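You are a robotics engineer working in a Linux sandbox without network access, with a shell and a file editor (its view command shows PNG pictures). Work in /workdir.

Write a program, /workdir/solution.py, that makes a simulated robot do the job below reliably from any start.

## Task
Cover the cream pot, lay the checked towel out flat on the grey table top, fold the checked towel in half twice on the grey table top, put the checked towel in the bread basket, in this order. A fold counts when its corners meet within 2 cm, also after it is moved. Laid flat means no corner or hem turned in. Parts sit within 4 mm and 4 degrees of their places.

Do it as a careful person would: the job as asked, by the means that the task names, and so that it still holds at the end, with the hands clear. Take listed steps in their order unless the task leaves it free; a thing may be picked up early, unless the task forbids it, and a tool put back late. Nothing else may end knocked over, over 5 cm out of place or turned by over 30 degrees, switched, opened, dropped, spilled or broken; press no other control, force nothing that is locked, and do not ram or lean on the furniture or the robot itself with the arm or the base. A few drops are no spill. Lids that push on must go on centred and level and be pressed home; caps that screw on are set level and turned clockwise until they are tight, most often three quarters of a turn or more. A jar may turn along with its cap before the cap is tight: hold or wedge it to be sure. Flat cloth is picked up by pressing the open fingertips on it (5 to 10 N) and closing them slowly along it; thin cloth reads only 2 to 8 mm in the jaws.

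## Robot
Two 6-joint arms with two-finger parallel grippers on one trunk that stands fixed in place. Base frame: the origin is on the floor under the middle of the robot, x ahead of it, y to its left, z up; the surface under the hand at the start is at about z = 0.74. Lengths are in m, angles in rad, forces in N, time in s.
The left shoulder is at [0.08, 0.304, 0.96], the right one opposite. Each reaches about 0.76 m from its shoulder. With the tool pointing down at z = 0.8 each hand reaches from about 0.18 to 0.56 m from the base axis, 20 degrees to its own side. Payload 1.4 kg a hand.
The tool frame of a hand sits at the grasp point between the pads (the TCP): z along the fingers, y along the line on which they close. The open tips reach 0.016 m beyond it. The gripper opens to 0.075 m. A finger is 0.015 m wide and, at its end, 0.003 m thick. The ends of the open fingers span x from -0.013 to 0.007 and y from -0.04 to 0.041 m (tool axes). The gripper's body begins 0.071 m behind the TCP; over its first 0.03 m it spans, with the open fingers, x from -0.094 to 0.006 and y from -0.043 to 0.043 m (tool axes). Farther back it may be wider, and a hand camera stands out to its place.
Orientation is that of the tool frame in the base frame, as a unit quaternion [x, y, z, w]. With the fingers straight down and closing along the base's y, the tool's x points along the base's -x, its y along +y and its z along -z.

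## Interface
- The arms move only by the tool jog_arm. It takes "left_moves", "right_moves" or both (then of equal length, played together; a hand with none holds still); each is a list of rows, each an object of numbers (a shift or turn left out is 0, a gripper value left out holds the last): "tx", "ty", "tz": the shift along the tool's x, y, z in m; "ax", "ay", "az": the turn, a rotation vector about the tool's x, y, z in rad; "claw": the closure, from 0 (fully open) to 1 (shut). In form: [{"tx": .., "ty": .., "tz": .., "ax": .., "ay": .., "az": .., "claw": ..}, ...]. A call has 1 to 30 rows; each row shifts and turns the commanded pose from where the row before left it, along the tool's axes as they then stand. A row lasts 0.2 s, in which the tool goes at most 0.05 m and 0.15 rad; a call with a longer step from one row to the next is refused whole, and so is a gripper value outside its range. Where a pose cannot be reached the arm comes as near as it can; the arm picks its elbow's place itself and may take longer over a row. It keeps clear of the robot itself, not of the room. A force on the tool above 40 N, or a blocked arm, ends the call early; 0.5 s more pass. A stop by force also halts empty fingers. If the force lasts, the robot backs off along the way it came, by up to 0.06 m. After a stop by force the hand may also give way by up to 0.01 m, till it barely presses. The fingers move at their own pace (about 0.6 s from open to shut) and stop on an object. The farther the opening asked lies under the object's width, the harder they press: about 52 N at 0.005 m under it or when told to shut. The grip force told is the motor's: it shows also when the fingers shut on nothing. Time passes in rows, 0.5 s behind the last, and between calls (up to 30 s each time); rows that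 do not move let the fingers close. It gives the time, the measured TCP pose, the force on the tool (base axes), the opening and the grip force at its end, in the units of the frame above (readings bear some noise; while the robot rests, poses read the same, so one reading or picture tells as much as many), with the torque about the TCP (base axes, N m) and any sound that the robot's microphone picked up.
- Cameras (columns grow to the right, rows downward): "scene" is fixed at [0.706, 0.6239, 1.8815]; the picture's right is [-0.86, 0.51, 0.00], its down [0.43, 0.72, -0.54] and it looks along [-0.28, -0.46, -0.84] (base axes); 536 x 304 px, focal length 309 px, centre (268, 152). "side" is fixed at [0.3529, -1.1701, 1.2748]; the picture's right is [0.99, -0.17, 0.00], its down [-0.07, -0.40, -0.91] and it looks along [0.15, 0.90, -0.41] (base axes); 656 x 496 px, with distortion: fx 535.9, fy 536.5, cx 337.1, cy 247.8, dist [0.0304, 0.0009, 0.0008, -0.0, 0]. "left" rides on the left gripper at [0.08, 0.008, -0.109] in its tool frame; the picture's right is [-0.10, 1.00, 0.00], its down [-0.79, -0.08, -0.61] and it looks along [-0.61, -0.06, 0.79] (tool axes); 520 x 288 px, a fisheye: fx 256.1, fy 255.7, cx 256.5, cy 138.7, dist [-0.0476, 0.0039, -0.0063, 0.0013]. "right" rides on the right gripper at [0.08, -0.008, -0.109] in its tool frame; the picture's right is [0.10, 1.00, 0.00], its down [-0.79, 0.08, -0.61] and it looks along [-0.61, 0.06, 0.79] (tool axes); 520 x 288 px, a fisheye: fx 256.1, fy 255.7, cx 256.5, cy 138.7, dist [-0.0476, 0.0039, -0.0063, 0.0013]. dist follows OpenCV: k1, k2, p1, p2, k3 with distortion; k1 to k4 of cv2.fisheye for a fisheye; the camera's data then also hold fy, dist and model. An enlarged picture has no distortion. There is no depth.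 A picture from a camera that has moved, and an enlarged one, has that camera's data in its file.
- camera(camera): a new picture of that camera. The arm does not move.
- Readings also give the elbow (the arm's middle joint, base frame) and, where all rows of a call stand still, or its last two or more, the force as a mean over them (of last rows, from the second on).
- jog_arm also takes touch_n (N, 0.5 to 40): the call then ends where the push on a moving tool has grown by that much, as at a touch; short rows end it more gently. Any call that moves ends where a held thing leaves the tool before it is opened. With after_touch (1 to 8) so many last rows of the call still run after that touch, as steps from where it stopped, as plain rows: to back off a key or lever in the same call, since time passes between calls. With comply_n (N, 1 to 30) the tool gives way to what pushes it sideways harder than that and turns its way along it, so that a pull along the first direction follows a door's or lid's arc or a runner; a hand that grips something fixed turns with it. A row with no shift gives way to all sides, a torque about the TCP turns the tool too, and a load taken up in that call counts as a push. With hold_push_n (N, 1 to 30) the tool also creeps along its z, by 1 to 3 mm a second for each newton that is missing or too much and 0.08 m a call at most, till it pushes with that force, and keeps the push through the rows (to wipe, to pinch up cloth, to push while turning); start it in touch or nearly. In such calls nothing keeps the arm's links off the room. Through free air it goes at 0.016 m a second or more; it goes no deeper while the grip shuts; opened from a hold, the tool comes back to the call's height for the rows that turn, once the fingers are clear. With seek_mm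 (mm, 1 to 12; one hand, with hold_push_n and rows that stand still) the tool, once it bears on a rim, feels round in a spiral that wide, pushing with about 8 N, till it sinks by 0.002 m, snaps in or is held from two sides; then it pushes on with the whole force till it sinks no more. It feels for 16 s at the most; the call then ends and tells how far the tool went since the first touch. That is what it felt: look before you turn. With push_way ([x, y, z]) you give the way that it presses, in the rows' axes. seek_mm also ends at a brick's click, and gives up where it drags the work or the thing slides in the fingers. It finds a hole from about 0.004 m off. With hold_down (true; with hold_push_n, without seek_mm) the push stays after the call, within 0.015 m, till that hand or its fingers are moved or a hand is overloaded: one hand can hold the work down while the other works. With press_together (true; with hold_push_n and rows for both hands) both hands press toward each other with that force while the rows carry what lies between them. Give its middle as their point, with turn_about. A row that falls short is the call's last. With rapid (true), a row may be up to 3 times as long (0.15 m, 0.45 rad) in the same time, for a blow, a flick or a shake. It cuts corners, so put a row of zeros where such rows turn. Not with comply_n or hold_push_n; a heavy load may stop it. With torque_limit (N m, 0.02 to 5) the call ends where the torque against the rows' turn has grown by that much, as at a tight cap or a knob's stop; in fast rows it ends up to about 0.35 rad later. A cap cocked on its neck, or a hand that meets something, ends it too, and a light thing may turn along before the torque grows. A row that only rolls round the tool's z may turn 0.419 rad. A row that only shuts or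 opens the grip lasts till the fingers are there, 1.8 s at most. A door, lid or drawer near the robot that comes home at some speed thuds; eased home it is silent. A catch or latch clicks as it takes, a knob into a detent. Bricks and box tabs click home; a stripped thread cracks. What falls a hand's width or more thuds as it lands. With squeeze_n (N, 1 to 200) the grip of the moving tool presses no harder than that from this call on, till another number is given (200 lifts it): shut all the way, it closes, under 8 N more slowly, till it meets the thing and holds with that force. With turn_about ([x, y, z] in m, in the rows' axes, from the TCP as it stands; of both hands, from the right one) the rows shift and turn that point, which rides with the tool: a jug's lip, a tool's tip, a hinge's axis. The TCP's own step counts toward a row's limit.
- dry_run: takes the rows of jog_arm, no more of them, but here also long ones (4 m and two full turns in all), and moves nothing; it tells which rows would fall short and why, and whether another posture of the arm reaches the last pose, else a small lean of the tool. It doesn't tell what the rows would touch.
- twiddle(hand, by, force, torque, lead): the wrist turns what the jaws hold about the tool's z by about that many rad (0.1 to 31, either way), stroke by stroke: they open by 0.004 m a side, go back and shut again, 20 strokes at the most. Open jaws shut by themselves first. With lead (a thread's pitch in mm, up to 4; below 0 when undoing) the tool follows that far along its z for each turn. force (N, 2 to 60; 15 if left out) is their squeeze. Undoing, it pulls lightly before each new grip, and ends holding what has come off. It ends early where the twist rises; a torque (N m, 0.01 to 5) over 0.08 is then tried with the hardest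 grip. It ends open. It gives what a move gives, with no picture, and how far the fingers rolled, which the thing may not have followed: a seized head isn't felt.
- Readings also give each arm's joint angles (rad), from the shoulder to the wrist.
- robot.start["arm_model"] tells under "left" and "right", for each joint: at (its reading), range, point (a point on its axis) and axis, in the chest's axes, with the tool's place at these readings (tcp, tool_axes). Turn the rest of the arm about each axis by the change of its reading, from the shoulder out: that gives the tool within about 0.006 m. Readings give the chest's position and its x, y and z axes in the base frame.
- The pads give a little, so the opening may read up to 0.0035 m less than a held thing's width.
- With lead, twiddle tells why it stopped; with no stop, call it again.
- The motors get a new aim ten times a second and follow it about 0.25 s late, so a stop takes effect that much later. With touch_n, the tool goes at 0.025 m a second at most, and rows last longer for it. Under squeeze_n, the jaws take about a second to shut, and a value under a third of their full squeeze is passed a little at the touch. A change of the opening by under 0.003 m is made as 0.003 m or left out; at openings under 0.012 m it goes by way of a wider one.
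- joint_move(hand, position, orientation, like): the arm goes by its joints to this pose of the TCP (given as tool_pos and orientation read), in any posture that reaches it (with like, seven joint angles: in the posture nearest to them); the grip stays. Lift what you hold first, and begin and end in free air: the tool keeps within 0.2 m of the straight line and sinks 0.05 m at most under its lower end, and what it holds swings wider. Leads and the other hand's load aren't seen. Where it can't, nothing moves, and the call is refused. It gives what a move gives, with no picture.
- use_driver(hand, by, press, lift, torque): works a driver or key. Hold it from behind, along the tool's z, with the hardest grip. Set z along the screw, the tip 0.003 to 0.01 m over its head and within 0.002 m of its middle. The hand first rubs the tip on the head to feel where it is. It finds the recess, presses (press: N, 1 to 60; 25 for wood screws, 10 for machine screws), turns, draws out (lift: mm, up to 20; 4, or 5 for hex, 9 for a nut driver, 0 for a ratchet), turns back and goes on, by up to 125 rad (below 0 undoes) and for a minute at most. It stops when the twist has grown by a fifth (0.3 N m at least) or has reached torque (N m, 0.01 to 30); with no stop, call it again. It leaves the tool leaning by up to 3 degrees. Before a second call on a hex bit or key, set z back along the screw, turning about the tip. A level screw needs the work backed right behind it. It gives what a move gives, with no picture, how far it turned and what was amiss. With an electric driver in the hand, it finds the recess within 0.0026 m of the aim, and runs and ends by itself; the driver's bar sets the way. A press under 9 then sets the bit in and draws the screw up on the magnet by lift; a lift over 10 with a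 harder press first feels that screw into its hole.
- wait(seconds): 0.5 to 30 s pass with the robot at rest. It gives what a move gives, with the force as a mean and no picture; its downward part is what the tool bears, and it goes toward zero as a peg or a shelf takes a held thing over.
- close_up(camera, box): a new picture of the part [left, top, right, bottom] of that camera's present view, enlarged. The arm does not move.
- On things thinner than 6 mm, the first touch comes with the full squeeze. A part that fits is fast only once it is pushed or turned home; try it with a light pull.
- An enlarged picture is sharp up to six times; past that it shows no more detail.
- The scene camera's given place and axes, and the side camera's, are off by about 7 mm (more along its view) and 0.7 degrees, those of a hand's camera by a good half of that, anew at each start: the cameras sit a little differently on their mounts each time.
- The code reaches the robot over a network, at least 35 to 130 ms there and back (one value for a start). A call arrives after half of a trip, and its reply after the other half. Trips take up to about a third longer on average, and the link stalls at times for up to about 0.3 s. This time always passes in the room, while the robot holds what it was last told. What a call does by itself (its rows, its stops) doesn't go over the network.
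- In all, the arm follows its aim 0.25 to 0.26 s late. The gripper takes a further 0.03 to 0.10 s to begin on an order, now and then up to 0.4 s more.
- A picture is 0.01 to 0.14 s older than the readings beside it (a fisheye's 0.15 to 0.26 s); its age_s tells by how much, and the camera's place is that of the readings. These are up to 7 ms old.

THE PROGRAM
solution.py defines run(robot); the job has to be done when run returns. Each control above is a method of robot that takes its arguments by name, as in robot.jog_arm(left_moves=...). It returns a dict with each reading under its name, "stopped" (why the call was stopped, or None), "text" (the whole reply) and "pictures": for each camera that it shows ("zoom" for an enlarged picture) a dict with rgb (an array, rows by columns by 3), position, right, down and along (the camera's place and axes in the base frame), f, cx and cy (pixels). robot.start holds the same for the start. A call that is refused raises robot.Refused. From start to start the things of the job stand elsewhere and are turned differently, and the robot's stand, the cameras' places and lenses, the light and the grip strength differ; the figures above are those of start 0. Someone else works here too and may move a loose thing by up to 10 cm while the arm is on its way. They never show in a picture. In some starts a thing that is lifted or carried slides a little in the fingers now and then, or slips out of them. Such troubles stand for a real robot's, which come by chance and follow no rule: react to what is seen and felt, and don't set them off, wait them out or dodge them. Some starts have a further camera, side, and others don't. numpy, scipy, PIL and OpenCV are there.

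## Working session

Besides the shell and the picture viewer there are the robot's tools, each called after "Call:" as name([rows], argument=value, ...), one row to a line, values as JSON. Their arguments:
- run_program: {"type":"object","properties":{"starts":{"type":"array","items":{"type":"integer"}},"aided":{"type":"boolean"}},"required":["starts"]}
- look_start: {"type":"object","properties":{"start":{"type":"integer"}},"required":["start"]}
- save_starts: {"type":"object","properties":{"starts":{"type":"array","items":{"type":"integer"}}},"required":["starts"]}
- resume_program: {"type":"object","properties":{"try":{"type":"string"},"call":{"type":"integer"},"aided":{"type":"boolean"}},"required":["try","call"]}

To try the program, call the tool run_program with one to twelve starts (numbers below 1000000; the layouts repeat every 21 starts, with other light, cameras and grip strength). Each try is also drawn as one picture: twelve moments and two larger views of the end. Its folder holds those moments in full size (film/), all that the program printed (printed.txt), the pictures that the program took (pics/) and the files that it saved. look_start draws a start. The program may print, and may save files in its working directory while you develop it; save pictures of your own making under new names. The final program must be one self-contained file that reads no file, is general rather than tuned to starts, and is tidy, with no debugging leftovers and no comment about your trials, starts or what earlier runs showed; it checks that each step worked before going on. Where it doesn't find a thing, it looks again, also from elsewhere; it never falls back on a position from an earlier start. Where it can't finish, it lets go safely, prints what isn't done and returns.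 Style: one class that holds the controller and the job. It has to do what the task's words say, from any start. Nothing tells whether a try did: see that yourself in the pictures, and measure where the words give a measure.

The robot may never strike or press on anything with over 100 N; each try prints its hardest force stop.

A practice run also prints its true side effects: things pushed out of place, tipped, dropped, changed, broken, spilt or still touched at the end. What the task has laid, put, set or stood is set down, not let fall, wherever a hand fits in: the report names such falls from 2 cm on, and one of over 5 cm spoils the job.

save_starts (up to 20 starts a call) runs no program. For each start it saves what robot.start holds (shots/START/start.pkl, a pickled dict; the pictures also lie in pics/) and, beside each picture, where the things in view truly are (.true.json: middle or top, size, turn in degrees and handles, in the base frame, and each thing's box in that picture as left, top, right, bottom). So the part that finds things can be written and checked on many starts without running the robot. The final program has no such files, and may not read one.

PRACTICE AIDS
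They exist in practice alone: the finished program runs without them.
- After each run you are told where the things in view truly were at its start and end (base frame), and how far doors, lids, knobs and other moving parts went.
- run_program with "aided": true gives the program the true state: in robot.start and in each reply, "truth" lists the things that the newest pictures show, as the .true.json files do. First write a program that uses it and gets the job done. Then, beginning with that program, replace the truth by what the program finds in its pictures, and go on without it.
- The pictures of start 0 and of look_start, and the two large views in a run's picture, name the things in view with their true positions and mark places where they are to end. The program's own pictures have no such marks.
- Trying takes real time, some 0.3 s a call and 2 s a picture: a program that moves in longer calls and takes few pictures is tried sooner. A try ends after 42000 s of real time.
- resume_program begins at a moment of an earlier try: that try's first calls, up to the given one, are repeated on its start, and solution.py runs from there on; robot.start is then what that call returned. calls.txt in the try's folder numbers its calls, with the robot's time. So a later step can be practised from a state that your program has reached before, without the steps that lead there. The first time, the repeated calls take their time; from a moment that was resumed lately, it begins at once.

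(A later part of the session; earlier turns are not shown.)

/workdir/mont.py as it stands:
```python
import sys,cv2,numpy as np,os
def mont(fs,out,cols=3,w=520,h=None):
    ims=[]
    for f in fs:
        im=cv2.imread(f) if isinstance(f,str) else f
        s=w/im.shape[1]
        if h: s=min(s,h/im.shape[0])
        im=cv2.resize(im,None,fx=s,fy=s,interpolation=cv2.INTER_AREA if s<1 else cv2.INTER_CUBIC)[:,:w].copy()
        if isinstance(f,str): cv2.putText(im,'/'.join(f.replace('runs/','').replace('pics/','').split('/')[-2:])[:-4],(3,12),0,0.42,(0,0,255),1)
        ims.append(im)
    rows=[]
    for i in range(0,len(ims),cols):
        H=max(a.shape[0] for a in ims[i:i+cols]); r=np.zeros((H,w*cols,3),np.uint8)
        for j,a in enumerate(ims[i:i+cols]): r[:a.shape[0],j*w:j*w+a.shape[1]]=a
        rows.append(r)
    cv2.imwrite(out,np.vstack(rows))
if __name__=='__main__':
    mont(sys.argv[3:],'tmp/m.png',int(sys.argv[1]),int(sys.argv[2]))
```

```bash
cd /workdir; cat > tmp/kin1.py <<'E'
import numpy as np
from scipy.spatial.transform import Rotation as Rot
np.set_printoptions(precision=3,suppress=True,linewidth=200)
def ik(P,R,by=0.3):
    W=P-R@[0.044,0,0.1663]-[0.06,by,0.96]
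    az=np.arctan2(W[1],W[0]); Q=Rot.from_rotvec([0,0,-az]).as_matrix()@R
    ph=np.arctan2(Q[0,2],Q[2,2])%(2*np.pi); side=np.arcsin(Q[1,2])
    x0=np.array([np.cos(ph),0,-np.sin(ph)]); roll=np.arctan2(np.cross(x0,Q[:,0])@Q[:,2],x0@Q[:,0])
    r=np.hypot(W[0],W[1])-0.02-0.074*np.sin(ph); z=W[2]-0.074*np.cos(ph)
    a,b=0.264,np.hypot(.06,.245); c=(r*r+z*z-a*a-b*b)/(2*a*b)
    if abs(c)>1: return None
    e=np.arccos(c); q1=np.arctan2(r,z)-np.arctan2(b*np.sin(e),a+b*np.cos(e)); q2=e+np.arctan2(.06,.245)
    return np.array([az,q1,q2,ph-q1-q2,side,roll])
print(ik(np.array([0.5269, 0.2936, 0.8578]),Rot.from_quat([0.003, 1.0, -0.001, -0.01]).as_matrix()))
D=np.diag([-1.,1,-1])
for roll in (0,45,90,115):
  print('roll',roll); rs=np.arange(0.15,0.76,0.03); print('     ',' '.join('%7.2f'%r for r in rs))
  for z in (0.755,0.79,0.84,0.9,1.0,1.1,1.2,1.3):
    o=[]
    for r in rs:
        ok=[]
        for t in range(-40,121,2):
            R=Rot.from_rotvec([0,-np.radians(t),0]).as_matrix()@D@Rot.from_rotvec([0,0,np.radians(roll)]).as_matrix()
            q=ik(np.array([0.06+r,0.3,z]),R)
            if q is not None and abs(q[3])<1.50 and -1.5<q[1]<2.0 and 0.4<q[2]<3.0: ok.append(t)
        o.append('%3d/%3d'%(ok[0],ok[-1]) if ok else '   -   ')
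    print('%.3f'%z,' '.join(o))
E
python3 tmp/kin1.py
```

```text
[-0.012  1.217  0.411  1.533 -0.002 -0.006]
roll 0
         0.15    0.18    0.21    0.24    0.27    0.30    0.33    0.36    0.39    0.42    0.45    0.48    0.51    0.54    0.57    0.60    0.63    0.66    0.69    0.72    0.75
0.755 -40/118 -40/ 26 -40/ 32 -40/ 40 -40/ 48 -40/ 56 -34/ 60 -28/ 62 -22/ 66 -16/ 68  -8/ 72  -2/ 76   6/ 78  12/ 82  20/ 86  28/ 90  34/ 96  42/102  50/114  62/106  82/ 88
0.790 -40/120 -40/ 28 -40/ 34 -40/ 42 -40/ 48 -36/ 58 -32/ 64 -26/ 66 -20/ 70 -14/ 72  -8/ 74   0/ 78   6/ 82  14/ 84  20/ 88  28/ 92  36/ 98  42/104  50/120  60/112  76/100
0.840 -40/120 -40/ 40 -40/ 44 -40/ 48 -36/ 54 -32/ 60 -26/ 70 -20/ 74 -16/ 76 -10/ 78  -4/ 80   2/ 82  10/ 86  16/ 88  24/ 92  30/ 96  36/100  44/106  52/114  62/120  74/108
0.900 -40/120 -40/ 58 -36/ 58 -32/ 60 -26/ 64 -22/ 68 -18/ 74 -14/ 82  -8/ 84  -4/ 86   2/ 88   6/ 90  14/ 92  20/ 94  28/ 98  34/100  40/104  48/108  56/116  64/120  74/116
1.000  -6/ 64  -6/ 70  -6/ 78  -6/ 86  -4/ 86  -2/ 88   0/ 92   2/100   6/100  10/100  14/100  18/102  24/104  30/104  38/108  44/110  50/114  56/118  64/120  72/120  82/120
1.100  28/ 74  24/ 88  22/ 94  20/110  20/110  20/112  20/116  22/116  24/114  26/114  30/114  34/114  40/116  46/118  50/118  56/120  62/120  68/120  76/120  84/120  96/120
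1.200  50/ 74  46/110  44/120  42/120  40/120  40/120  40/120  42/120  44/120  46/120  50/120  54/120  58/120  62/120  66/120  72/120  78/120  84/120  92/120 102/120    -   
1.300  68/ 74  66/120  64/120  62/120  60/120  60/120  62/120  62/120  66/120  68/120  70/120  74/120  78/120  82/120  86/120  90/120  96/120 104/120 116/120    -       -   
roll 45
         0.15    0.18    0.21    0.24    0.27    0.30    0.33    0.36    0.39    0.42    0.45    0.48    0.51    0.54    0.57    0.60    0.63    0.66    0.69    0.72    0.75
0.755 -40/112 -40/ 22 -40/ 30 -40/ 38 -40/ 46 -40/ 54 -34/ 58 -30/ 62 -24/ 64 -18/ 68 -12/ 70  -4/ 74   4/ 78  10/ 82  18/ 86  24/ 90  32/ 96  40/104  48/112  60/102    -   
0.790 -40/116 -40/ 26 -40/ 32 -40/ 40 -40/ 46 -38/ 56 -32/ 62 -26/ 64 -22/ 68 -16/ 70 -10/ 74  -4/ 76   4/ 80  12/ 84  18/ 88  26/ 92  32/ 98  40/104  48/118  58/108  74/ 94
0.840 -40/118 -40/ 38 -40/ 40 -40/ 46 -38/ 52 -32/ 58 -28/ 68 -22/ 72 -18/ 74 -12/ 76  -6/ 78   0/ 82   6/ 84  14/ 88  20/ 92  28/ 96  34/100  42/106  50/118  60/116  72/104
0.900 -40/120 -40/ 58 -36/ 56 -32/ 58 -26/ 60 -22/ 66 -18/ 72 -14/ 80 -10/ 82  -6/ 84   0/ 86   4/ 88  10/ 90  18/ 94  24/ 96  30/100  38/104  44/110  52/118  62/120  72/112
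1.000  -4/ 70  -6/ 72  -6/ 78  -6/ 82  -4/ 82  -2/ 86   0/ 90   2/ 98   4/ 98   8/ 98  12/ 98  16/100  22/102  28/104  34/106  40/110  46/112  54/118  60/120  70/120  80/120
1.100  30/ 68  24/ 90  22/ 96  20/106  18/106  18/108  20/114  20/114  22/112  24/112  28/112  32/114  38/114  42/116  48/118  54/120  60/120  66/120  72/120  82/120  94/120
1.200    -     46/120  44/120  40/120  40/120  38/120  38/120  40/120  40/120  44/120  46/120  50/120  54/120  60/120  64/120  70/120  74/120  82/120  88/120 100/120    -   
1.300    -     66/120  62/120  60/120  58/120  58/120  58/120  60/120  62/120  64/120  68/120  70/120  74/120  78/120  82/120  88/120  94/120 102/120 116/120    -       -   
roll 90
         0.15    0.18    0.21    0.24    0.27    0.30    0.33    0.36    0.39    0.42    0.45    0.48    0.51    0.54    0.57    0.60    0.63    0.66    0.69    0.72    0.75
0.755 -40/104 -40/ 16 -40/ 24 -40/ 32 -40/ 42 -40/ 50 -38/ 54 -32/ 58 -28/ 60 -22/ 64 -18/ 68 -12/ 72  -4/ 76   4/ 80  10/ 84  18/ 90  24/ 98  32/110  42/104  54/ 94    -   
0.790 -40/106 -40/ 20 -40/ 26 -40/ 32 -40/ 40 -40/ 52 -34/ 58 -30/ 60 -26/ 64 -20/ 68 -16/ 70 -10/ 74  -4/ 78   4/ 82  10/ 86  18/ 90  26/ 98  34/116  42/110  52/100  70/ 84
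0.840 -40/106 -40/ 30 -40/ 34 -40/ 40 -38/ 44 -34/ 52 -30/ 64 -24/ 66 -20/ 70 -16/ 72 -12/ 76  -6/ 78   0/ 82   6/ 86  14/ 88  20/ 94  28/100  34/108  42/116  52/108  66/ 96
0.900 -40/108 -38/ 50 -34/ 50 -30/ 52 -28/ 54 -24/ 60 -20/ 66 -18/ 76 -14/ 78 -10/ 80  -6/ 82   0/ 84   4/ 88  10/ 90  18/ 94  24/ 98  30/102  38/110  46/120  54/116  66/104
1.000   0/ 62  -4/ 74  -4/ 76  -6/ 76  -6/ 76  -4/ 78  -2/ 84   0/ 92   2/ 92   4/ 94   8/ 94  12/ 96  16/ 98  20/102  28/104  34/108  40/112  46/118  54/120  62/120  74/112
1.100  34/ 52  26/ 88  22/ 94  18/ 98  18/100  16/102  16/108  18/108  18/108  20/108  22/108  26/110  30/112  36/114  40/116  46/120  52/120  58/120  66/120  74/120  88/114
1.200    -     48/120  42/120  40/120  38/120  36/120  36/120  36/120  36/120  38/120  40/120  44/120  48/120  52/120  58/120  62/120  68/120  74/120  82/120  94/120    -   
1.300 118/120  70/120  60/120  58/120  56/120  54/120  54/120  54/120  56/120  58/120  60/120  64/120  68/120  72/120  76/120  82/120  88/120  96/120 112/120    -       -   
roll 115
         0.15    0.18    0.21    0.24    0.27    0.30    0.33    0.36    0.39    0.42    0.45    0.48    0.51    0.54    0.57    0.60    0.63    0.66    0.69    0.72    0.75
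0.755 -40/100 -40/ 12 -40/ 18 -40/ 26 -40/ 36 -40/ 48 -40/ 50 -34/ 54 -30/ 58 -26/ 62 -20/ 66 -14/ 70  -8/ 74  -2/ 78   6/ 84  12/ 90  20/ 98  28/106  38/100  48/ 90    -   
0.790 -40/102 -40/ 16 -40/ 22 -40/ 28 -40/ 36 -40/ 46 -36/ 54 -32/ 58 -28/ 62 -22/ 64 -18/ 68 -12/ 72  -8/ 76   0/ 80   6/ 84  14/ 90  20/ 98  28/112  38/106  48/ 96  64/ 80
0.840 -40/104 -40/ 26 -40/ 30 -40/ 34 -38/ 40 -34/ 46 -30/ 60 -26/ 64 -22/ 66 -18/ 70 -14/ 72 -10/ 76  -4/ 80   2/ 84   8/ 88  16/ 92  22/ 98  30/120  38/112  48/104  60/ 92
0.900 -38/104 -36/ 46 -32/ 44 -30/ 46 -28/ 50 -24/ 54 -22/ 62 -18/ 72 -14/ 74 -12/ 76  -8/ 80  -4/ 82   0/ 86   6/ 88  12/ 92  20/ 96  26/102  34/112  42/120  50/112  62/100
1.000   4/104   0/ 72  -4/ 70  -4/ 72  -4/ 72  -4/ 74  -4/ 78  -2/ 88   0/ 90   2/ 90   6/ 92   8/ 94  12/ 96  16/100  22/102  28/106  36/112  42/120  50/120  58/120  68/108
1.100    -     26/ 84  22/ 88  18/ 94  18/ 94  16/ 98  16/106  16/106  18/106  18/106  20/106  22/108  26/110  30/112  36/114  42/118  48/120  54/120  62/120  70/120  84/110
1.200    -     50/118  42/120  38/120  36/120  34/120  34/120  34/120  34/120  36/120  36/120  40/120  44/120  48/120  52/120  58/120  64/120  70/120  78/120  90/120    -   
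1.300 112/120  72/120  58/120  56/120  54/120  52/120  52/120  52/120  52/120  54/120  56/120  60/120  62/120  66/120  72/120  76/120  82/120  90/120 106/118    -       -   
```

```bash
cd /workdir; mkdir -p src; cat > src/exp_base.py <<'E'
import numpy as np, time, pickle, cv2
from scipy.spatial.transform import Rotation as Rot
np.set_printoptions(precision=4,suppress=True,linewidth=200)
DOWN=np.diag([-1.,1,-1]); BASE={'left':np.array([0.06,0.3,0.96]),'right':np.array([0.06,-0.3,0.96])}
def rot(v): return Rot.from_rotvec(v).as_matrix()
def ik(h,P,R):
    W=P-R@[0.044,0,0.1663]-BASE[h]
    az=np.arctan2(W[1],W[0]); Q=rot([0,0,-az])@R
    ph=np.arctan2(Q[0,2],Q[2,2])%(2*np.pi); side=np.arcsin(Q[1,2])
    x0=np.array([np.cos(ph),0,-np.sin(ph)]); roll=np.arctan2(np.cross(x0,Q[:,0])@Q[:,2],x0@Q[:,0])
    r=np.hypot(W[0],W[1])-0.02-0.074*np.sin(ph); z=W[2]-0.074*np.cos(ph)
    a,b=0.264,np.hypot(.06,.245); c=(r*r+z*z-a*a-b*b)/(2*a*b)
    if abs(c)>1: return None
    e=np.arccos(c); q1=np.arctan2(r,z)-np.arctan2(b*np.sin(e),a+b*np.cos(e)); q2=e+np.arctan2(.06,.245)
    return np.array([az,q1,q2,ph-q1-q2,side,roll])
def ok(h,P,R):
    q=ik(h,P,R)
    return q is not None and abs(q[3])<1.45 and -1.4<q[1]<2.0 and 0.45<q[2]<2.95 and abs(q[5])<2.0 and abs(q[4])<1.4
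def aim(h,P,roll=0,tilt=0,yaw=None):
    P=np.array(P,float); az=np.arctan2(*(P-BASE[h])[1::-1])
    if yaw is not None: roll=az-yaw
    for t in np.arange(tilt,2.0,0.02):
        R=rot([0,0,az])@rot([0,-t,0])@DOWN@rot([0,0,roll])
        if ok(h,P,R): return P,R
    raise RuntimeError('unreachable %s'%P)
def proj(p,X):
    d=np.array(X)-p['position']; z=d@p['along']
    return np.array([p['cx']+p['f']*(d@p['right'])/z,p['cy']+p['f']*(d@p['down'])/z])
class X:
    def __init__(s,robot):
        s.robot=robot; s.r=robot.start; s.log=[('start',{},robot.start)]; s.cmd={h:s.pose(h) for h in BASE}
        s.cams=dict(robot.start.get('pictures',{})); s.th={}
        for t in robot.start.get('truth',[]): s.th[t['name']]=t
    def pose(s,h):
        if h+'_tool_pos' not in s.r: s.r=s.robot.wait(seconds=0.5)
        return np.array(s.r[h+'_tool_pos']),Rot.from_quat(s.r[h+'_orientation']).as_matrix()
    def call(s,n,**k):
        r=getattr(s.robot,n)(**k); s.log.append((n,k,r))
        if 'time_s' in r: s.r=r
        for t in r.get('truth',[]): s.th[t['name']]=t
        return r
    def dense(s,h,wps,step,turn=0.12):
        P,R=s.cmd[h]; out=[]
        for Q,S in wps:
            rv=Rot.from_matrix(R.T@S).as_rotvec(); n=int(max(np.linalg.norm(Q-P)/step,np.linalg.norm(rv)/turn))+1
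            out+=[(P+(Q-P)*i/n,R@rot(rv*i/n)) for i in range(1,n+1)]; P,R=Q,S
        return out
    def play(s,paths,claw=None,**k):
        n=max(map(len,paths.values()))
        for i0 in range(0,n,30):
            a={}
            for h,p in paths.items():
                p=p+[p[-1]]*(n-len(p)); rows=[]; P,R=s.cmd[h]
                for j,(Q,S) in enumerate(p[i0:i0+30]):
                    d=dict(zip(('tx','ty','tz','ax','ay','az'),map(float,np.r_[R.T@(Q-P),Rot.from_matrix(R.T@S).as_rotvec()].round(6)))); P,R=Q,S
                    if claw is not None: d['claw']=float(claw if np.isscalar(claw) else claw[i0+j])
                    rows.append(d)
                a[h+'_moves']=rows; s.cmd[h]=P,R
            r=s.call('jog_arm',**a,**k)
            extra={q:v for q,v in r.items() if not any(q.endswith(e) for e in('tool_pos','orientation','force','torque','width','angles','elbow','z of','position','axes','text','truth','pictures','time_s')) and v is not None}
            for h in paths:
                P,R=s.pose(h)
                print(len(s.log)-1,r['time_s'],h,P,'err',((P-s.cmd[h][0])*1000).round(1),np.degrees(Rot.from_matrix(R@s.cmd[h][1].T).as_rotvec()).round(1),'F',r[h+'_force'],'w',r[h+'_grip_width'],r[h+'_grip_force'],extra or '')
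                if r['stopped'] or any('reach' in q for q in r): s.cmd[h]=P,R
            if r['stopped']: break
        return r
    def go(s,h,*wps,step=0.04,**k): return s.play({h:s.dense(h,wps,step)},**k)
    def line(s,h,pts,step=0.04,roll=0,tilt=0,yaw=None,**k):
        P=s.cmd[h][0]; w=[]
        for Q in np.array(pts,float).reshape(-1,3):
            n=int(np.linalg.norm(Q-P)/step*1.001)+1
            w+=[aim(h,P+(Q-P)*i/n,roll,tilt,yaw) for i in range(1,n+1)]; P=Q
        return s.go(h,*w,step=step,**k)
    def grip(s,h,c,**k):
        c=np.atleast_1d(c); return s.play({h:[s.cmd[h]]*len(c)},claw=c,**k)
    def zoom(s,cam,P,rad):
        if cam not in s.cams: s.cams[cam]=s.call('camera',camera=cam)['pictures'][cam]
        p=s.cams[cam]; H,W=p['rgb'].shape[:2]; u=proj(p,P); d=rad*p['f']/((np.array(P)-p['position'])@p['along'])
        return s.call('close_up',camera=cam,box=[int(max(0,u[0]-d)),int(max(0,u[1]-d)),int(min(W,u[0]+d)),int(min(H,u[1]+d))])['pictures']['zoom']
    def towel(s):
        t=s.th['checked towel']; print('   towel',t['own_corners'],t['lies_open'],t['top_z']); return np.array(t['own_corners'])
def run(robot):
    s=X(robot)
    try: job(s)
    finally: pickle.dump(s.log,open('log.pkl','wb'))
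E
cat > tmp/j.py <<'E'
def job(s):
    c=np.array(s.th['checked towel']['centre']); h='left'
    s.line('right',[0.3,-0.35,1.0])
    # touch tests on the bare table
    s.line(h,[0.35,0.1,0.80])
    s.line(h,[0.35,0.1,0.73],step=0.005,touch_n=5)
    s.grip(h,[0,0,0])
    s.grip(h,[0]*5,hold_push_n=7)
    s.zoom('side',[0.35,0.1,0.76],0.1)
    s.call('close_up',camera=h,box=[100,0,420,200])
    s.line(h,[0.35,0.1,0.87])
    s.line(h,[c[0],c[1],0.87])
    s.line(h,[c[0],c[1],0.775],step=0.02)
    s.grip(h,np.linspace(0.2,1,5)); s.towel()
    s.line(h,[[c[0],c[1],0.95],[0.35,0.25,1.2]]); s.towel()
    s.zoom('side',[0.35,0.25,1.0],0.28); s.zoom('scene',[0.35,0.25,1.0],0.28); s.call('camera',camera=h); s.towel()
E
cat src/exp_base.py tmp/j.py > solution.py
```

```text
(no output)
```

Call:
run_program(starts=[0], aided=true)

```text
start 0: the program ran to its end; ended at 32 s after 15 calls; force stops 0; side effects: br towel is still touched; picture: runs/004_start0/film.png
truly, at the start (base frame, m): sour cream lid middle [0.564, 0.436, 0.765], turned 175.0 degrees; checked towel middle [0.34, 0.402, 0.764], its own corners [[0.261, 0.333, 0.741], [0.258, 0.469, 0.741], [0.307, 0.421, 0.779], [0.361, 0.315, 0.741]], 23% lying open; grey table top top [0.485, -0.025, 0.74], turned -90.0 degrees; basket top [0.345, -0.363, 0.745], turned -99.0 degrees; sour cream pot middle [0.535, 0.28, 0.775], turned -90.0 degrees; serving board middle [0.535, 0.33, 0.744], turned -90.0 degrees; bread basket middle [0.345, -0.363, 0.762], turned -99.0 degrees
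truly, at the end (base frame, m): sour cream lid middle [0.564, 0.436, 0.765], turned 175.0 degrees; checked towel middle [0.373, 0.241, 1.104], its own corners [[0.386, 0.189, 0.899], [0.344, 0.257, 0.987], [0.411, 0.276, 1.063], [0.429, 0.25, 0.986]], 10% lying open; grey table top top [0.485, -0.025, 0.74], turned -90.0 degrees; basket top [0.345, -0.363, 0.745], turned -99.0 degrees; bread basket middle [0.345, -0.363, 0.762], turned -99.0 degrees; kefir jar lid middle [0.37, -0.682, 0.747], turned 90.0 degrees; kefir jar lid middle [0.452, -0.682, 0.747], turned 90.0 degrees
1 5.0 right [ 0.2992 -0.3495  0.9994] err [-0.8  0.5 -0.6] [-0.3 -0.2  0.1] F [-1.5, 0.3, -0.8] w 0.0749 0.0 
2 7.9 left [0.3454 0.1025 0.802 ] err [-4.6  2.5  2. ] [ 0.2  0.7 -0.1] F [-1.2, 1.7, 0.3] w 0.0749 0.1 
3 11.1 left [0.3536 0.0976 0.7587] err [ 3.6 -2.4 28.7] [-0.5 -0.3  0.2] F [0.1, -0.8, 1.5] w 0.0749 0.0 {'stopped': "stopped in row 13 (left hand): the force on the tool changed by as much as was asked; the commanded pose now lies on the row's line, as far along as the tool got", 'stopped in row 13 (left hand)': "the force on the tool changed by as much as was asked; the commanded pose now lies on the row's line, as far along as the tool got"}
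4 12.2 left [0.3536 0.0976 0.7587] err [0. 0. 0.] [0. 0. 0.] F [-0.1, 0.1, 0.1] w 0.0749 0.1 
5 13.8 left [0.3534 0.0973 0.7586] err [-0.2 -0.3 -0.1] [0. 0. 0.] F [-1.3, 0.8, 5.5] w 0.0749 0.0 
8 15.1 left [0.3478 0.1018 0.851 ] err [ -2.2   1.8 -19. ] [ 0.2  0.7 -0.1] F [-0.2, 0.4, -1.1] w 0.0749 0.1 
9 18.3 left [0.3391 0.3999 0.8569] err [ -0.9  -2.1 -13.1] [0.3 0.1 0. ] F [-2.5, -1.5, 0.9] w 0.0749 0.1 
10 19.8 left [0.343  0.4026 0.7679] err [ 3.   0.6 -7.1] [ 0.6 -0.6 -0.1] F [0.3, -0.5, 2.4] w 0.0749 0.0 
11 28.2 left [0.3407 0.4016 0.764 ] err [  0.7  -0.4 -11. ] [ 0.4 -0.4  0. ] F [0.0, -0.3, 0.3] w 0.0084 12.4 
   towel [[0.259, 0.326, 0.741], [0.255, 0.473, 0.742], [0.32, 0.406, 0.763], [0.361, 0.315, 0.741]] 0.24 0.809
12 32.1 left [0.3543 0.2505 1.1824] err [  4.3   0.5 -17.6] [ 0.1  1.1 -0.1] F [-1.2, 1.1, -3.1] w 0.0084 13.5 
   towel [[0.391, 0.22, 0.897], [0.348, 0.258, 0.987], [0.409, 0.276, 1.063], [0.43, 0.252, 0.986]] 0.1 1.261
   towel [[0.388, 0.193, 0.899], [0.344, 0.259, 0.988], [0.411, 0.275, 1.063], [0.43, 0.249, 0.986]] 0.1 1.261
```

```bash
cd /workdir; d=$(ls -d runs/* | tail -1); python3 mont.py 3 500 $(ls $d/pics/*.png | grep -v /000_)
```

```text
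(no output)
```

View /workdir/tmp/m.png

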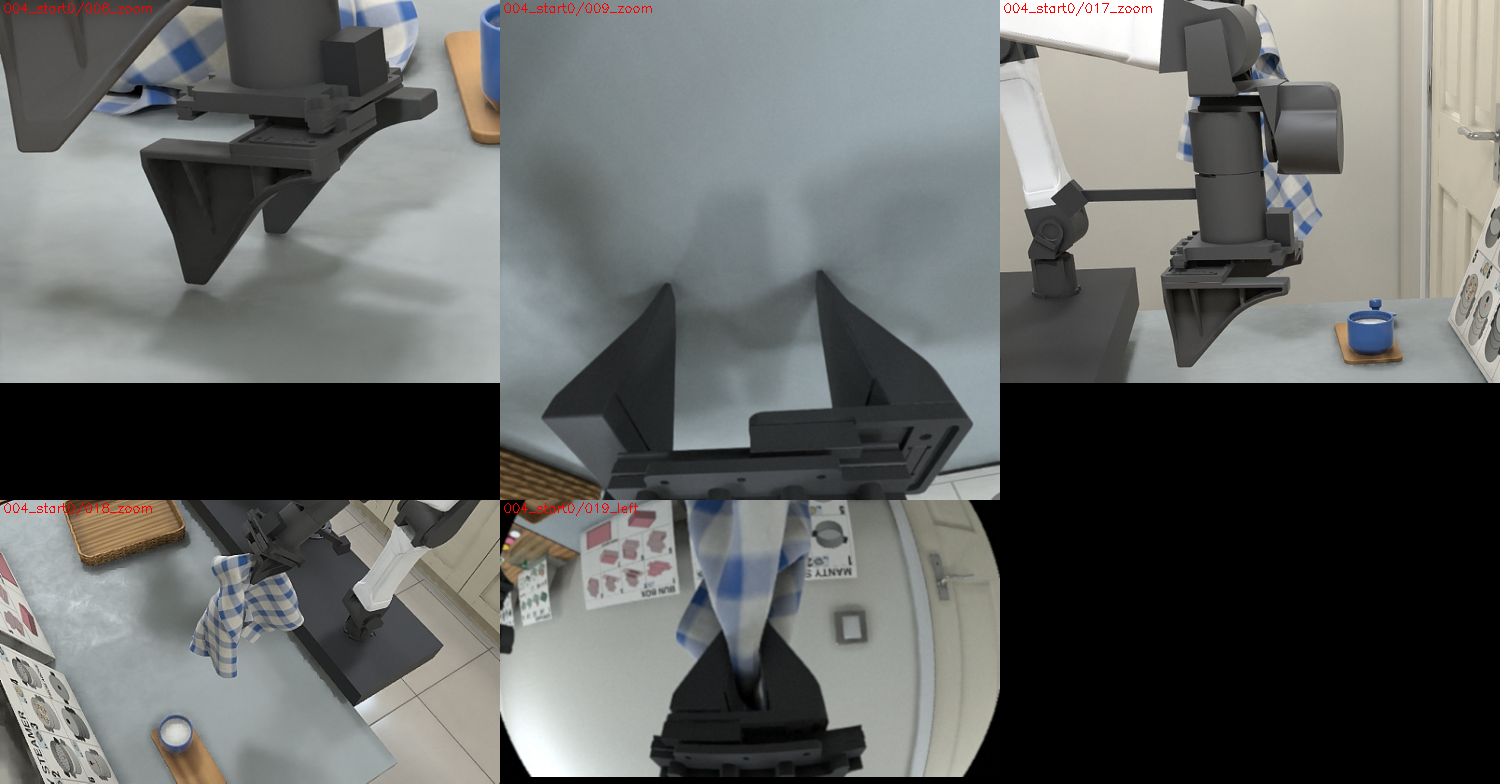

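```bash
cd /workdir; python3 - <<'E'
s=open('src/exp_base.py').read()
s=s.replace("r=getattr(s.robot,n)(**k); s.log","t=time.time(); r=getattr(s.robot,n)(**k); s.dt=round(time.time()-t,1); s.log")
s=s.replace("print(len(s.log)-1,r['time_s'],h","print(len(s.log)-1,r['time_s'],'(%s)'%s.dt,h")
s=s.replace("if r['stopped'] or any('reach' in q for q in r): s.cmd[h]=P,R","s.cmd[h]=P,R")
s=s.replace("extra or '')","str(extra or '')[:110])")
s=s.replace("    try: job(s)\n    finally: pickle","    print(time.ctime())\n    try: job(s)\n    finally: print(time.ctime()); pickle")
s=s.replace("    def towel(s):","""    def pinch(s,h,P,yaw=None,op=0.3,n=6):
        s.line(h,[P[0],P[1],0.82],yaw=yaw,claw=op)
        s.line(h,[P[0],P[1],0.77],yaw=yaw)
        Q,R=s.cmd[h]
        s.go(h,(Q-[0,0,0.03],R),step=0.005,touch_n=4)
        Q,R=s.cmd[h]
        s.play({h:[(Q+[0,0,-0.0002*(i+1)],R) for i in range(n+2)]},claw=np.r_[op,np.linspace(op,1,n),1],hold_push_n=6)
    def towel(s):""")
open('src/exp_base.py','w').write(s)
E
cat > tmp/j.py <<'E'
def job(s):
    c=np.array(s.th['checked towel']['centre']); h='left'; T=np.array(s.th['grey table top']['top'])
    x=T[0]-0.16
    s.line('right',[0.2,-0.55,1.0],step=0.049)
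    s.line(h,[[c[0],c[1],0.87],[c[0],c[1],0.775]],step=0.049)
    s.grip(h,1); s.towel()
    s.line(h,[[c[0],c[1],0.95],[x,T[1]+0.0,1.15]],step=0.049); s.towel()
    s.zoom('side',[x,T[1],0.95],0.28);  s.towel()
    s.line(h,[[x,T[1]+0.03,1.02],[x,T[1]+0.33,0.79],[x,T[1]+0.40,0.78]],step=0.04)
    s.grip(h,0)
    s.line(h,[0.25,0.45,0.98],step=0.049)
    s.zoom('scene',[x,T[1]+0.22,0.75],0.3); C=s.towel()
    P=C[np.argmin(C[:,1])]
    s.pinch(h,P+[0,0.02,0],yaw=0)
    s.call('camera',camera=h)
    s.line(h,[[x,P[1]+0.1,0.95],[x,T[1]+0.35,1.28]],step=0.049); s.towel()
    s.zoom('side',[x,T[1]+0.35,1.0],0.3); s.zoom('scene',[x,T[1]+0.35,1.0],0.3); s.towel()
    s.line(h,[[x,T[1]+0.35,1.15],[x,T[1]+0.0,0.79],[x,T[1]-0.06,0.77]],step=0.04)
    s.grip(h,0)
    s.line(h,[[x,T[1]-0.06,0.87],[0.25,0.45,0.98]],step=0.049)
    s.zoom('scene',[x,T[1]+0.18,0.75],0.3); s.zoom('side',[x,T[1]+0.18,0.75],0.3); C=s.towel()
E
cat src/exp_base.py tmp/j.py > solution.py
```

```text
(no output)
```

Call:
run_program(starts=[0,12,16], aided=true)

```text
start 0: the program ran to its end; ended at 51 s after 22 calls; force stops 0; side effects: none; picture: runs/005_start0/film.png
truly, at the start (base frame, m): sour cream lid middle [0.564, 0.436, 0.765], turned 175.0 degrees; checked towel middle [0.34, 0.402, 0.764], its own corners [[0.261, 0.333, 0.741], [0.258, 0.469, 0.741], [0.307, 0.421, 0.779], [0.361, 0.315, 0.741]], 23% lying open; grey table top top [0.485, -0.025, 0.74], turned -90.0 degrees; basket top [0.345, -0.363, 0.745], turned -99.0 degrees; sour cream pot middle [0.535, 0.28, 0.775], turned -90.0 degrees; serving board middle [0.535, 0.33, 0.744], turned -90.0 degrees; bread basket middle [0.345, -0.363, 0.762], turned -99.0 degrees
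truly, at the end (base frame, m): sour cream lid middle [0.564, 0.436, 0.765], turned 175.0 degrees; checked towel middle [0.339, 0.283, 0.755], its own corners [[0.216, 0.125, 0.742], [0.31, 0.233, 0.741], [0.305, 0.392, 0.763], [0.407, 0.133, 0.761]], 31% lying open; grey table top top [0.485, -0.025, 0.74], turned -90.0 degrees; basket top [0.345, -0.363, 0.745], turned -99.0 degrees; kefir jar lid middle [0.37, -0.682, 0.747], turned 90.0 degrees; bread basket middle [0.345, -0.363, 0.762], turned -99.0 degrees; kefir jar lid middle [0.37, -0.76, 0.747], turned 90.0 degrees; kefir jar lid middle [0.452, -0.682, 0.747], turned 90.0 degrees; serving board middle [0.535, 0.33, 0.744], turned -90.0 degrees; sour cream pot middle [0.535, 0.28, 0.775], turned -90.0 degrees; kefir jar lid middle [0.452, -0.76, 0.747], turned 90.0 degrees; kefir jar lid middle [0.37, -0.838, 0.747], turned 90.0 degrees
 left [0.3429 0.4049 0.7756] err [-1.   0.  -2.8] [ 0.  -0.1  0.3] F [0.3, 1.6, -0.5] w 0.0073 16.3 
   towel [[0.261, 0.332, 0.741], [0.256, 0.472, 0.741], [0.32, 0.401, 0.775], [0.361, 0.315, 0.741]] 0.22 0.812
4 19.8 (52.0) left [ 0.3242 -0.021   1.1509] err [-0.8  4.   0.9] [0.1 1.4 0.5] F [0.8, 0.3, -0.3] w 0.0028 51.9 
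   towel [[0.278, -0.028, 0.85], [0.365, -0.025, 0.968], [0.31, -0.016, 1.136], [0.381, -0.14, 0.942]] 0.08 1.202
   towel [[0.278, -0.03, 0.85], [0.363, -0.024, 0.968], [0.31, -0.017, 1.136], [0.38, -0.147, 0.944]] 0.08 1.202
6 24.2 (43.1) left [0.3338 0.3642 0.7812] err [  8.8 -10.8   1.2] [-0.6 -0.7 -0.5] F [-2.2, -1.3, 1.0] w 0.0032 51.4 
7 25.4 (8.8) left [0.335  0.3661 0.7794] err [ 1.2  1.9 -1.8] [ 0.  -0.  -0.1] F [-1.7, 0.3, 1.1] w 0.0745 0.1 
8 26.9 (8.3) left [0.2474 0.4471 0.9711] err [-2.6 -2.9 -8.9] [-0.2  0.3  0.6] F [0.0, -1.2, -1.4] w 0.0745 0.0 
   towel [[0.214, 0.127, 0.741], [0.31, 0.233, 0.741], [0.305, 0.392, 0.763], [0.407, 0.133, 0.761]] 0.31 0.802
10 30.3 (7.9) left [0.2098 0.1542 0.8264] err [-4.2  7.2  6.4] [ 0.2  0.5 -0.7] F [-0.7, 0.9, 0.2] w 0.0525 0.1 
11 31.3 (3.1) left [0.223  0.143  0.7741] err [ 9.  -4.   4.1] [-0.8 -1.1  0.2] F [-0.6, -0.1, 1.3] w 0.0525 0.0 
12 32.7 (19.1) left [0.2219 0.1427 0.7586] err [-1.1 -0.3 14.5] [ 0.1  0.1 -0.1] F [0.5, 0.2, 0.9] w 0.0525 0.0 {'left hand out of reach, approached as far as the arm can': "row 4 (row 4: the arm would meet the robot's bod
13 33.4 (12.1) left [0.2219 0.1427 0.7586] err [0.  0.  1.6] [0. 0. 0.] F [-0.8, 0.5, 0.7] w 0.0525 0.1 {'left hand out of reach, approached as far as the arm can': "row 1 (row 1: the arm would meet the robot's bod
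15 38.9 (33.5) left [0.3239 0.3209 1.2786] err [-1.1 -4.1 -1.4] [ 0.6 -0.3  0.3] F [-0.4, -0.4, -4.5] w 0.0525 0.0 
   towel [[0.216, 0.125, 0.742], [0.31, 0.233, 0.741], [0.305, 0.392, 0.763], [0.407, 0.133, 0.761]] 0.31 0.801
   towel [[0.216, 0.125, 0.742], [0.31, 0.233, 0.741], [0.305, 0.392, 0.763], [0.407, 0.133, 0.761]] 0.31 0.801
18 44.8 (17.3) left [ 0.3247 -0.0828  0.7747] err [-0.3  2.2  4.7] [-0.7 -0.   0.3] F [-3.4, 4.8, 0.5] w 0.0525 0.0 
19 45.7 (4.0) left [ 0.3239 -0.0835  0.7749] err [-0.8 -0.7  0.2] [-0.1 -0.1 -0.3] F [-1.9, 3.3, 1.0] w 0.0745 0.0 
20 50.5 (13.5) left [0.2491 0.4458 0.9826] err [-0.9 -4.2  2.6] [ 1.   0.5 -0. ] F [-2.1, -1.1, -2.0] w 0.0745 0.0 
   towel [[0.216, 0.125, 0.742], [0.31, 0.233, 0.741], [0.305, 0.392, 0.763], [0.407, 0.133, 0.761]] 0.31 0.801
Mon Dec 28 17:21:16 2026

start 12: the program ran to its end; ended at 56 s after 22 calls; force stops 0; side effects: none; picture: runs/005_start12/film.png
truly, at the start (base frame, m): sour cream lid middle [0.605, 0.341, 0.767], turned -136.0 degrees; checked towel middle [0.402, 0.345, 0.763], its own corners [[0.329, 0.272, 0.741], [0.31, 0.407, 0.745], [0.363, 0.37, 0.787], [0.438, 0.247, 0.776]], 21% lying open; grey table top top [0.535, -0.075, 0.74], turned -90.0 degrees; basket top [0.373, -0.435, 0.745], turned -82.0 degrees; sour cream pot middle [0.585, 0.23, 0.775], turned -90.0 degrees; serving board middle [0.585, 0.28, 0.744], turned -90.0 degrees
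truly, at the end (base frame, m): sour cream lid middle [0.605, 0.341, 0.767], turned -136.0 degrees; checked towel middle [0.405, 0.15, 0.753], its own corners [[0.276, 0.182, 0.76], [0.483, 0.272, 0.742], [0.367, 0.172, 0.744], [0.376, -0.089, 0.741]], 48% lying open; grey table top top [0.535, -0.075, 0.74], turned -90.0 degrees; basket top [0.373, -0.435, 0.745], turned -82.0 degrees; bread basket middle [0.373, -0.435, 0.762], turned -82.0 degrees; kefir jar lid middle [0.42, -0.732, 0.747], turned 90.0 degrees; kefir jar lid middle [0.42, -0.81, 0.747], turned 90.0 degrees; kefir jar lid middle [0.502, -0.732, 0.747], turned 90.0 degrees; serving board middle [0.585, 0.28, 0.744], turned -90.0 degrees; sour cream pot middle [0.585, 0.23, 0.775], turned -90.0 degrees
[0.4048 0.3461 0.7792] err [-1.9 -0.2 -2.4] [-0.   0.3 -0.1] F [0.0, -0.9, 0.4] w 0.0029 51.1 
   towel [[0.328, 0.272, 0.741], [0.31, 0.406, 0.746], [0.364, 0.374, 0.786], [0.438, 0.243, 0.767]] 0.2 0.795
4 16.1 (51.6) left [ 0.3776 -0.0739  1.1379] err [  2.6   1.1 -12.1] [1.1 1.8 0.6] F [1.0, -0.5, 0.3] w 0.0027 50.7 
   towel [[0.423, -0.13, 0.794], [0.418, -0.081, 0.924], [0.393, -0.101, 1.006], [0.43, -0.178, 0.866]] 0.11 1.151
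   towel [[0.413, -0.13, 0.793], [0.416, -0.076, 0.924], [0.393, -0.099, 1.006], [0.427, -0.18, 0.866]] 0.11 1.151
6 20.4 (36.0) left [0.3854 0.3151 0.7832] err [10.4 -9.9  3.2] [-1.1 -2.2 -1.2] F [0.8, -0.3, 1.2] w 0.0027 50.9 
7 21.5 (8.9) left [0.3841 0.3158 0.7827] err [-1.3  0.7 -0.5] [0.1 0.2 0.1] F [-0.4, -0.1, 0.4] w 0.0751 0.0 
8 23.5 (8.9) left [0.252  0.4482 0.975 ] err [ 2.  -1.8 -5. ] [-0.6  1.4  0.4] F [-0.4, -1.3, -0.9] w 0.0751 0.1 
   towel [[0.433, 0.047, 0.744], [0.415, 0.202, 0.748], [0.361, 0.241, 0.752], [0.367, 0.045, 0.745]] 0.25 0.788
10 27.3 (9.2) left [0.3706 0.0677 0.8253] err [3.6 2.7 5.3] [-0.1 -0.8 -0.2] F [-3.3, 2.0, 1.0] w 0.0529 0.0 
11 28.3 (3.2) left [0.3713 0.0638 0.7754] err [ 4.3 -1.2  5.4] [-0.2 -0.7  0.2] F [0.2, 0.7, 1.6] w 0.0529 0.1 
12 30.2 (11.7) left [0.3712 0.0643 0.7601] err [-0.1  0.5 14.7] [0.2 0.2 0. ] F [0.4, -0.9, 1.4] w 0.0529 0.0 {'stopped': "stopped in row 7 (left hand): the force on the tool changed by as much as was asked; the commande
13 37.6 (89.4) left [0.3713 0.0621 0.7589] err [ 0.1 -2.2  0.4] [-0.6 -0.1 -0. ] F [-1.4, 1.1, 7.2] w 0.0029 14.8 
15 43.2 (56.7) left [0.3741 0.2731 1.2577] err [ -0.9  -1.9 -22.3] [ 0.6  2.  -0.2] F [0.2, -0.9, -0.3] w 0.0027 14.8 
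   towel [[0.309, 0.238, 0.939], [0.495, 0.299, 0.741], [0.343, 0.302, 0.847], [0.371, 0.271, 1.247]] 0.14 1.261
   towel [[0.307, 0.22, 0.942], [0.496, 0.298, 0.741], [0.351, 0.319, 0.848], [0.371, 0.271, 1.247]] 0.14 1.261
18 48.5 (43.8) left [ 0.3904 -0.0794  0.8025] err [15.4 55.6 32.5] [7.5 4.1 4.9] F [-0.1, 1.2, 2.0] w 0.0027 15.0 {'left hand out of reach, approached as far as the arm can': "row 23 (row 23: the arm can't take that pose fro
19 49.9 (8.6) left [ 0.3902 -0.0796  0.8018] err [-0.2 -0.2 -0.7] [-0.1 -0.2 -0.1] F [0.3, 0.4, 0.0] w 0.0745 0.0 
20 55.4 (10.5) left [0.2564 0.4523 0.9779] err [ 6.4  2.3 -2.1] [ 1.   0.1 -1.3] F [-1.9, -1.1, -1.4] w 0.0745 0.1 
   towel [[0.276, 0.182, 0.76], [0.483, 0.272, 0.742], [0.367, 0.172, 0.744], [0.376, -0.089, 0.741]] 0.48 0.788
Mon Dec 28 17:22:51 2026

start 16: the program ran to its end; ended at 53 s after 22 calls; force stops 0; side effects: none; picture: runs/005_start16/film.png
truly, at the start (base frame, m): sour cream lid middle [0.645, 0.432, 0.765], turned -166.0 degrees; checked towel middle [0.445, 0.362, 0.764], its own corners [[0.348, 0.319, 0.741], [0.383, 0.454, 0.741], [0.459, 0.396, 0.792], [0.467, 0.262, 0.772]], 21% lying open; grey table top top [0.585, -0.025, 0.74], turned -90.0 degrees; basket top [0.44, -0.322, 0.745], turned -110.0 degrees; sour cream pot middle [0.635, 0.28, 0.775], turned -90.0 degrees; serving board middle [0.635, 0.33, 0.744], turned -90.0 degrees
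truly, at the end (base frame, m): sour cream lid middle [0.645, 0.432, 0.765], turned -166.0 degrees; checked towel middle [0.432, 0.321, 0.756], its own corners [[0.406, 0.19, 0.741], [0.436, 0.275, 0.741], [0.493, 0.237, 0.749], [0.443, 0.267, 0.764]], 23% lying open; grey table top top [0.585, -0.025, 0.74], turned -90.0 degrees; basket top [0.44, -0.322, 0.745], turned -110.0 degrees; kefir jar lid middle [0.47, -0.682, 0.747], turned 90.0 degrees; bread basket middle [0.44, -0.322, 0.762], turned -110.0 degrees; kefir jar lid middle [0.47, -0.76, 0.747], turned 90.0 degrees; kefir jar lid middle [0.552, -0.682, 0.747], turned 90.0 degrees
eft [0.4495 0.3645 0.7835] err [4.5 2.5 8.5] [ 0.3 -1.   0. ] F [0.6, 0.2, 0.9] w 0.0749 0.1 
3 11.5 (24.3) left [0.4476 0.3638 0.78  ] err [-1.9 -0.7 -3.5] [-0.2  0.4 -0. ] F [-1.2, 0.2, 0.8] w 0.0033 50.3 
   towel [[0.341, 0.329, 0.741], [0.382, 0.453, 0.741], [0.459, 0.382, 0.77], [0.453, 0.292, 0.781]] 0.2 0.8
4 16.3 (49.2) left [ 0.4249 -0.0237  1.1435] err [-0.1  1.3 -6.5] [0.  1.5 0.7] F [2.9, -2.6, 1.3] w 0.0033 50.2 
   towel [[0.393, -0.075, 0.92], [0.481, -0.014, 0.909], [0.533, -0.062, 1.001], [0.449, -0.08, 1.034]] 0.1 1.176
   towel [[0.391, -0.073, 0.918], [0.481, -0.009, 0.907], [0.537, -0.059, 1.0], [0.449, -0.08, 1.032]] 0.1 1.174
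6 20.5 (42.6) left [0.4353 0.3712 0.7838] err [10.3 -3.8  3.8] [-0.  -0.8 -1.9] F [-4.1, -0.6, 1.8] w 0.0033 49.9 
7 21.7 (10.8) left [0.4365 0.3719 0.783 ] err [ 1.2  0.7 -0.8] [ 0.  -0.2  0.7] F [-1.2, -1.3, -0.2] w 0.0749 0.1 
8 23.4 (10.7) left [0.2496 0.4472 0.9745] err [-0.4 -2.8 -5.5] [-0.7  1.  -0.1] F [-0.3, -1.1, -2.2] w 0.0749 0.0 
   towel [[0.412, 0.185, 0.741], [0.435, 0.275, 0.741], [0.493, 0.237, 0.749], [0.443, 0.267, 0.768]] 0.23 0.798
10 26.8 (6.3) left [0.4161 0.2105 0.8252] err [4.1 5.5 5.2] [ 0.1 -0.7  0.6] F [-2.4, 1.0, 0.8] w 0.0531 0.1 
11 27.8 (3.1) left [0.4176 0.2053 0.7749] err [5.6 0.3 4.9] [ 0.1 -0.7 -0.1] F [-0.9, -0.1, 2.0] w 0.0531 0.0 
12 29.5 (14.2) left [0.4162 0.2054 0.7591] err [-1.4  0.1 14.2] [0.  0.2 0. ] F [-0.3, 0.0, 1.7] w 0.0531 0.1 {'stopped': "stopped in row 6 (left hand): the force on the tool changed by as much as was asked; the commande
13 37.1 (79.9) left [0.4181 0.203  0.7563] err [ 1.9 -2.4 -1.2] [-0.8 -0.5 -0. ] F [-2.5, 0.7, 8.0] w 0.001 1.0 
15 41.6 (20.4) left [0.4251 0.3175 1.2562] err [  0.1  -7.5 -23.8] [ 0.3  1.9 -0.4] F [-2.7, -0.1, -4.2] w 0.0007 0.0 
   towel [[0.406, 0.19, 0.741], [0.436, 0.275, 0.741], [0.493, 0.237, 0.749], [0.443, 0.267, 0.764]] 0.23 0.796
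   towel [[0.406, 0.19, 0.741], [0.436, 0.275, 0.741], [0.493, 0.237, 0.749], [0.443, 0.267, 0.764]] 0.23 0.796
18 46.9 (15.9) left [ 0.4416 -0.0717  0.7736] err [16.6 13.3  3.6] [ 1.4 -0.9  1.2] F [-4.0, 5.2, 0.0] w 0.0007 0.0 
19 48.0 (2.9) left [ 0.4396 -0.0719  0.7678] err [-2.  -0.2 -5.8] [ 0.2  0.3 -0.3] F [2.2, -2.9, -0.8] w 0.0749 0.0 
20 53.3 (18.6) left [0.2535 0.4492 0.9717] err [ 3.5 -0.8 -8.3] [-0.8 -0.9 -0.8] F [-0.4, -0.6, 0.4] w 0.0749 0.1 
   towel [[0.406, 0.19, 0.741], [0.436, 0.275, 0.741], [0.493, 0.237, 0.749], [0.443, 0.267, 0.764]] 0.23 0.796
Mon Dec 28 17:21:51 2026
```

```bash
cd /workdir; python3 mont.py 7 280 $(for d in $(ls -d runs/* | tail -3); do ls $d/pics/*.png | grep -v /000_; done)
```

```text
(no output)
```

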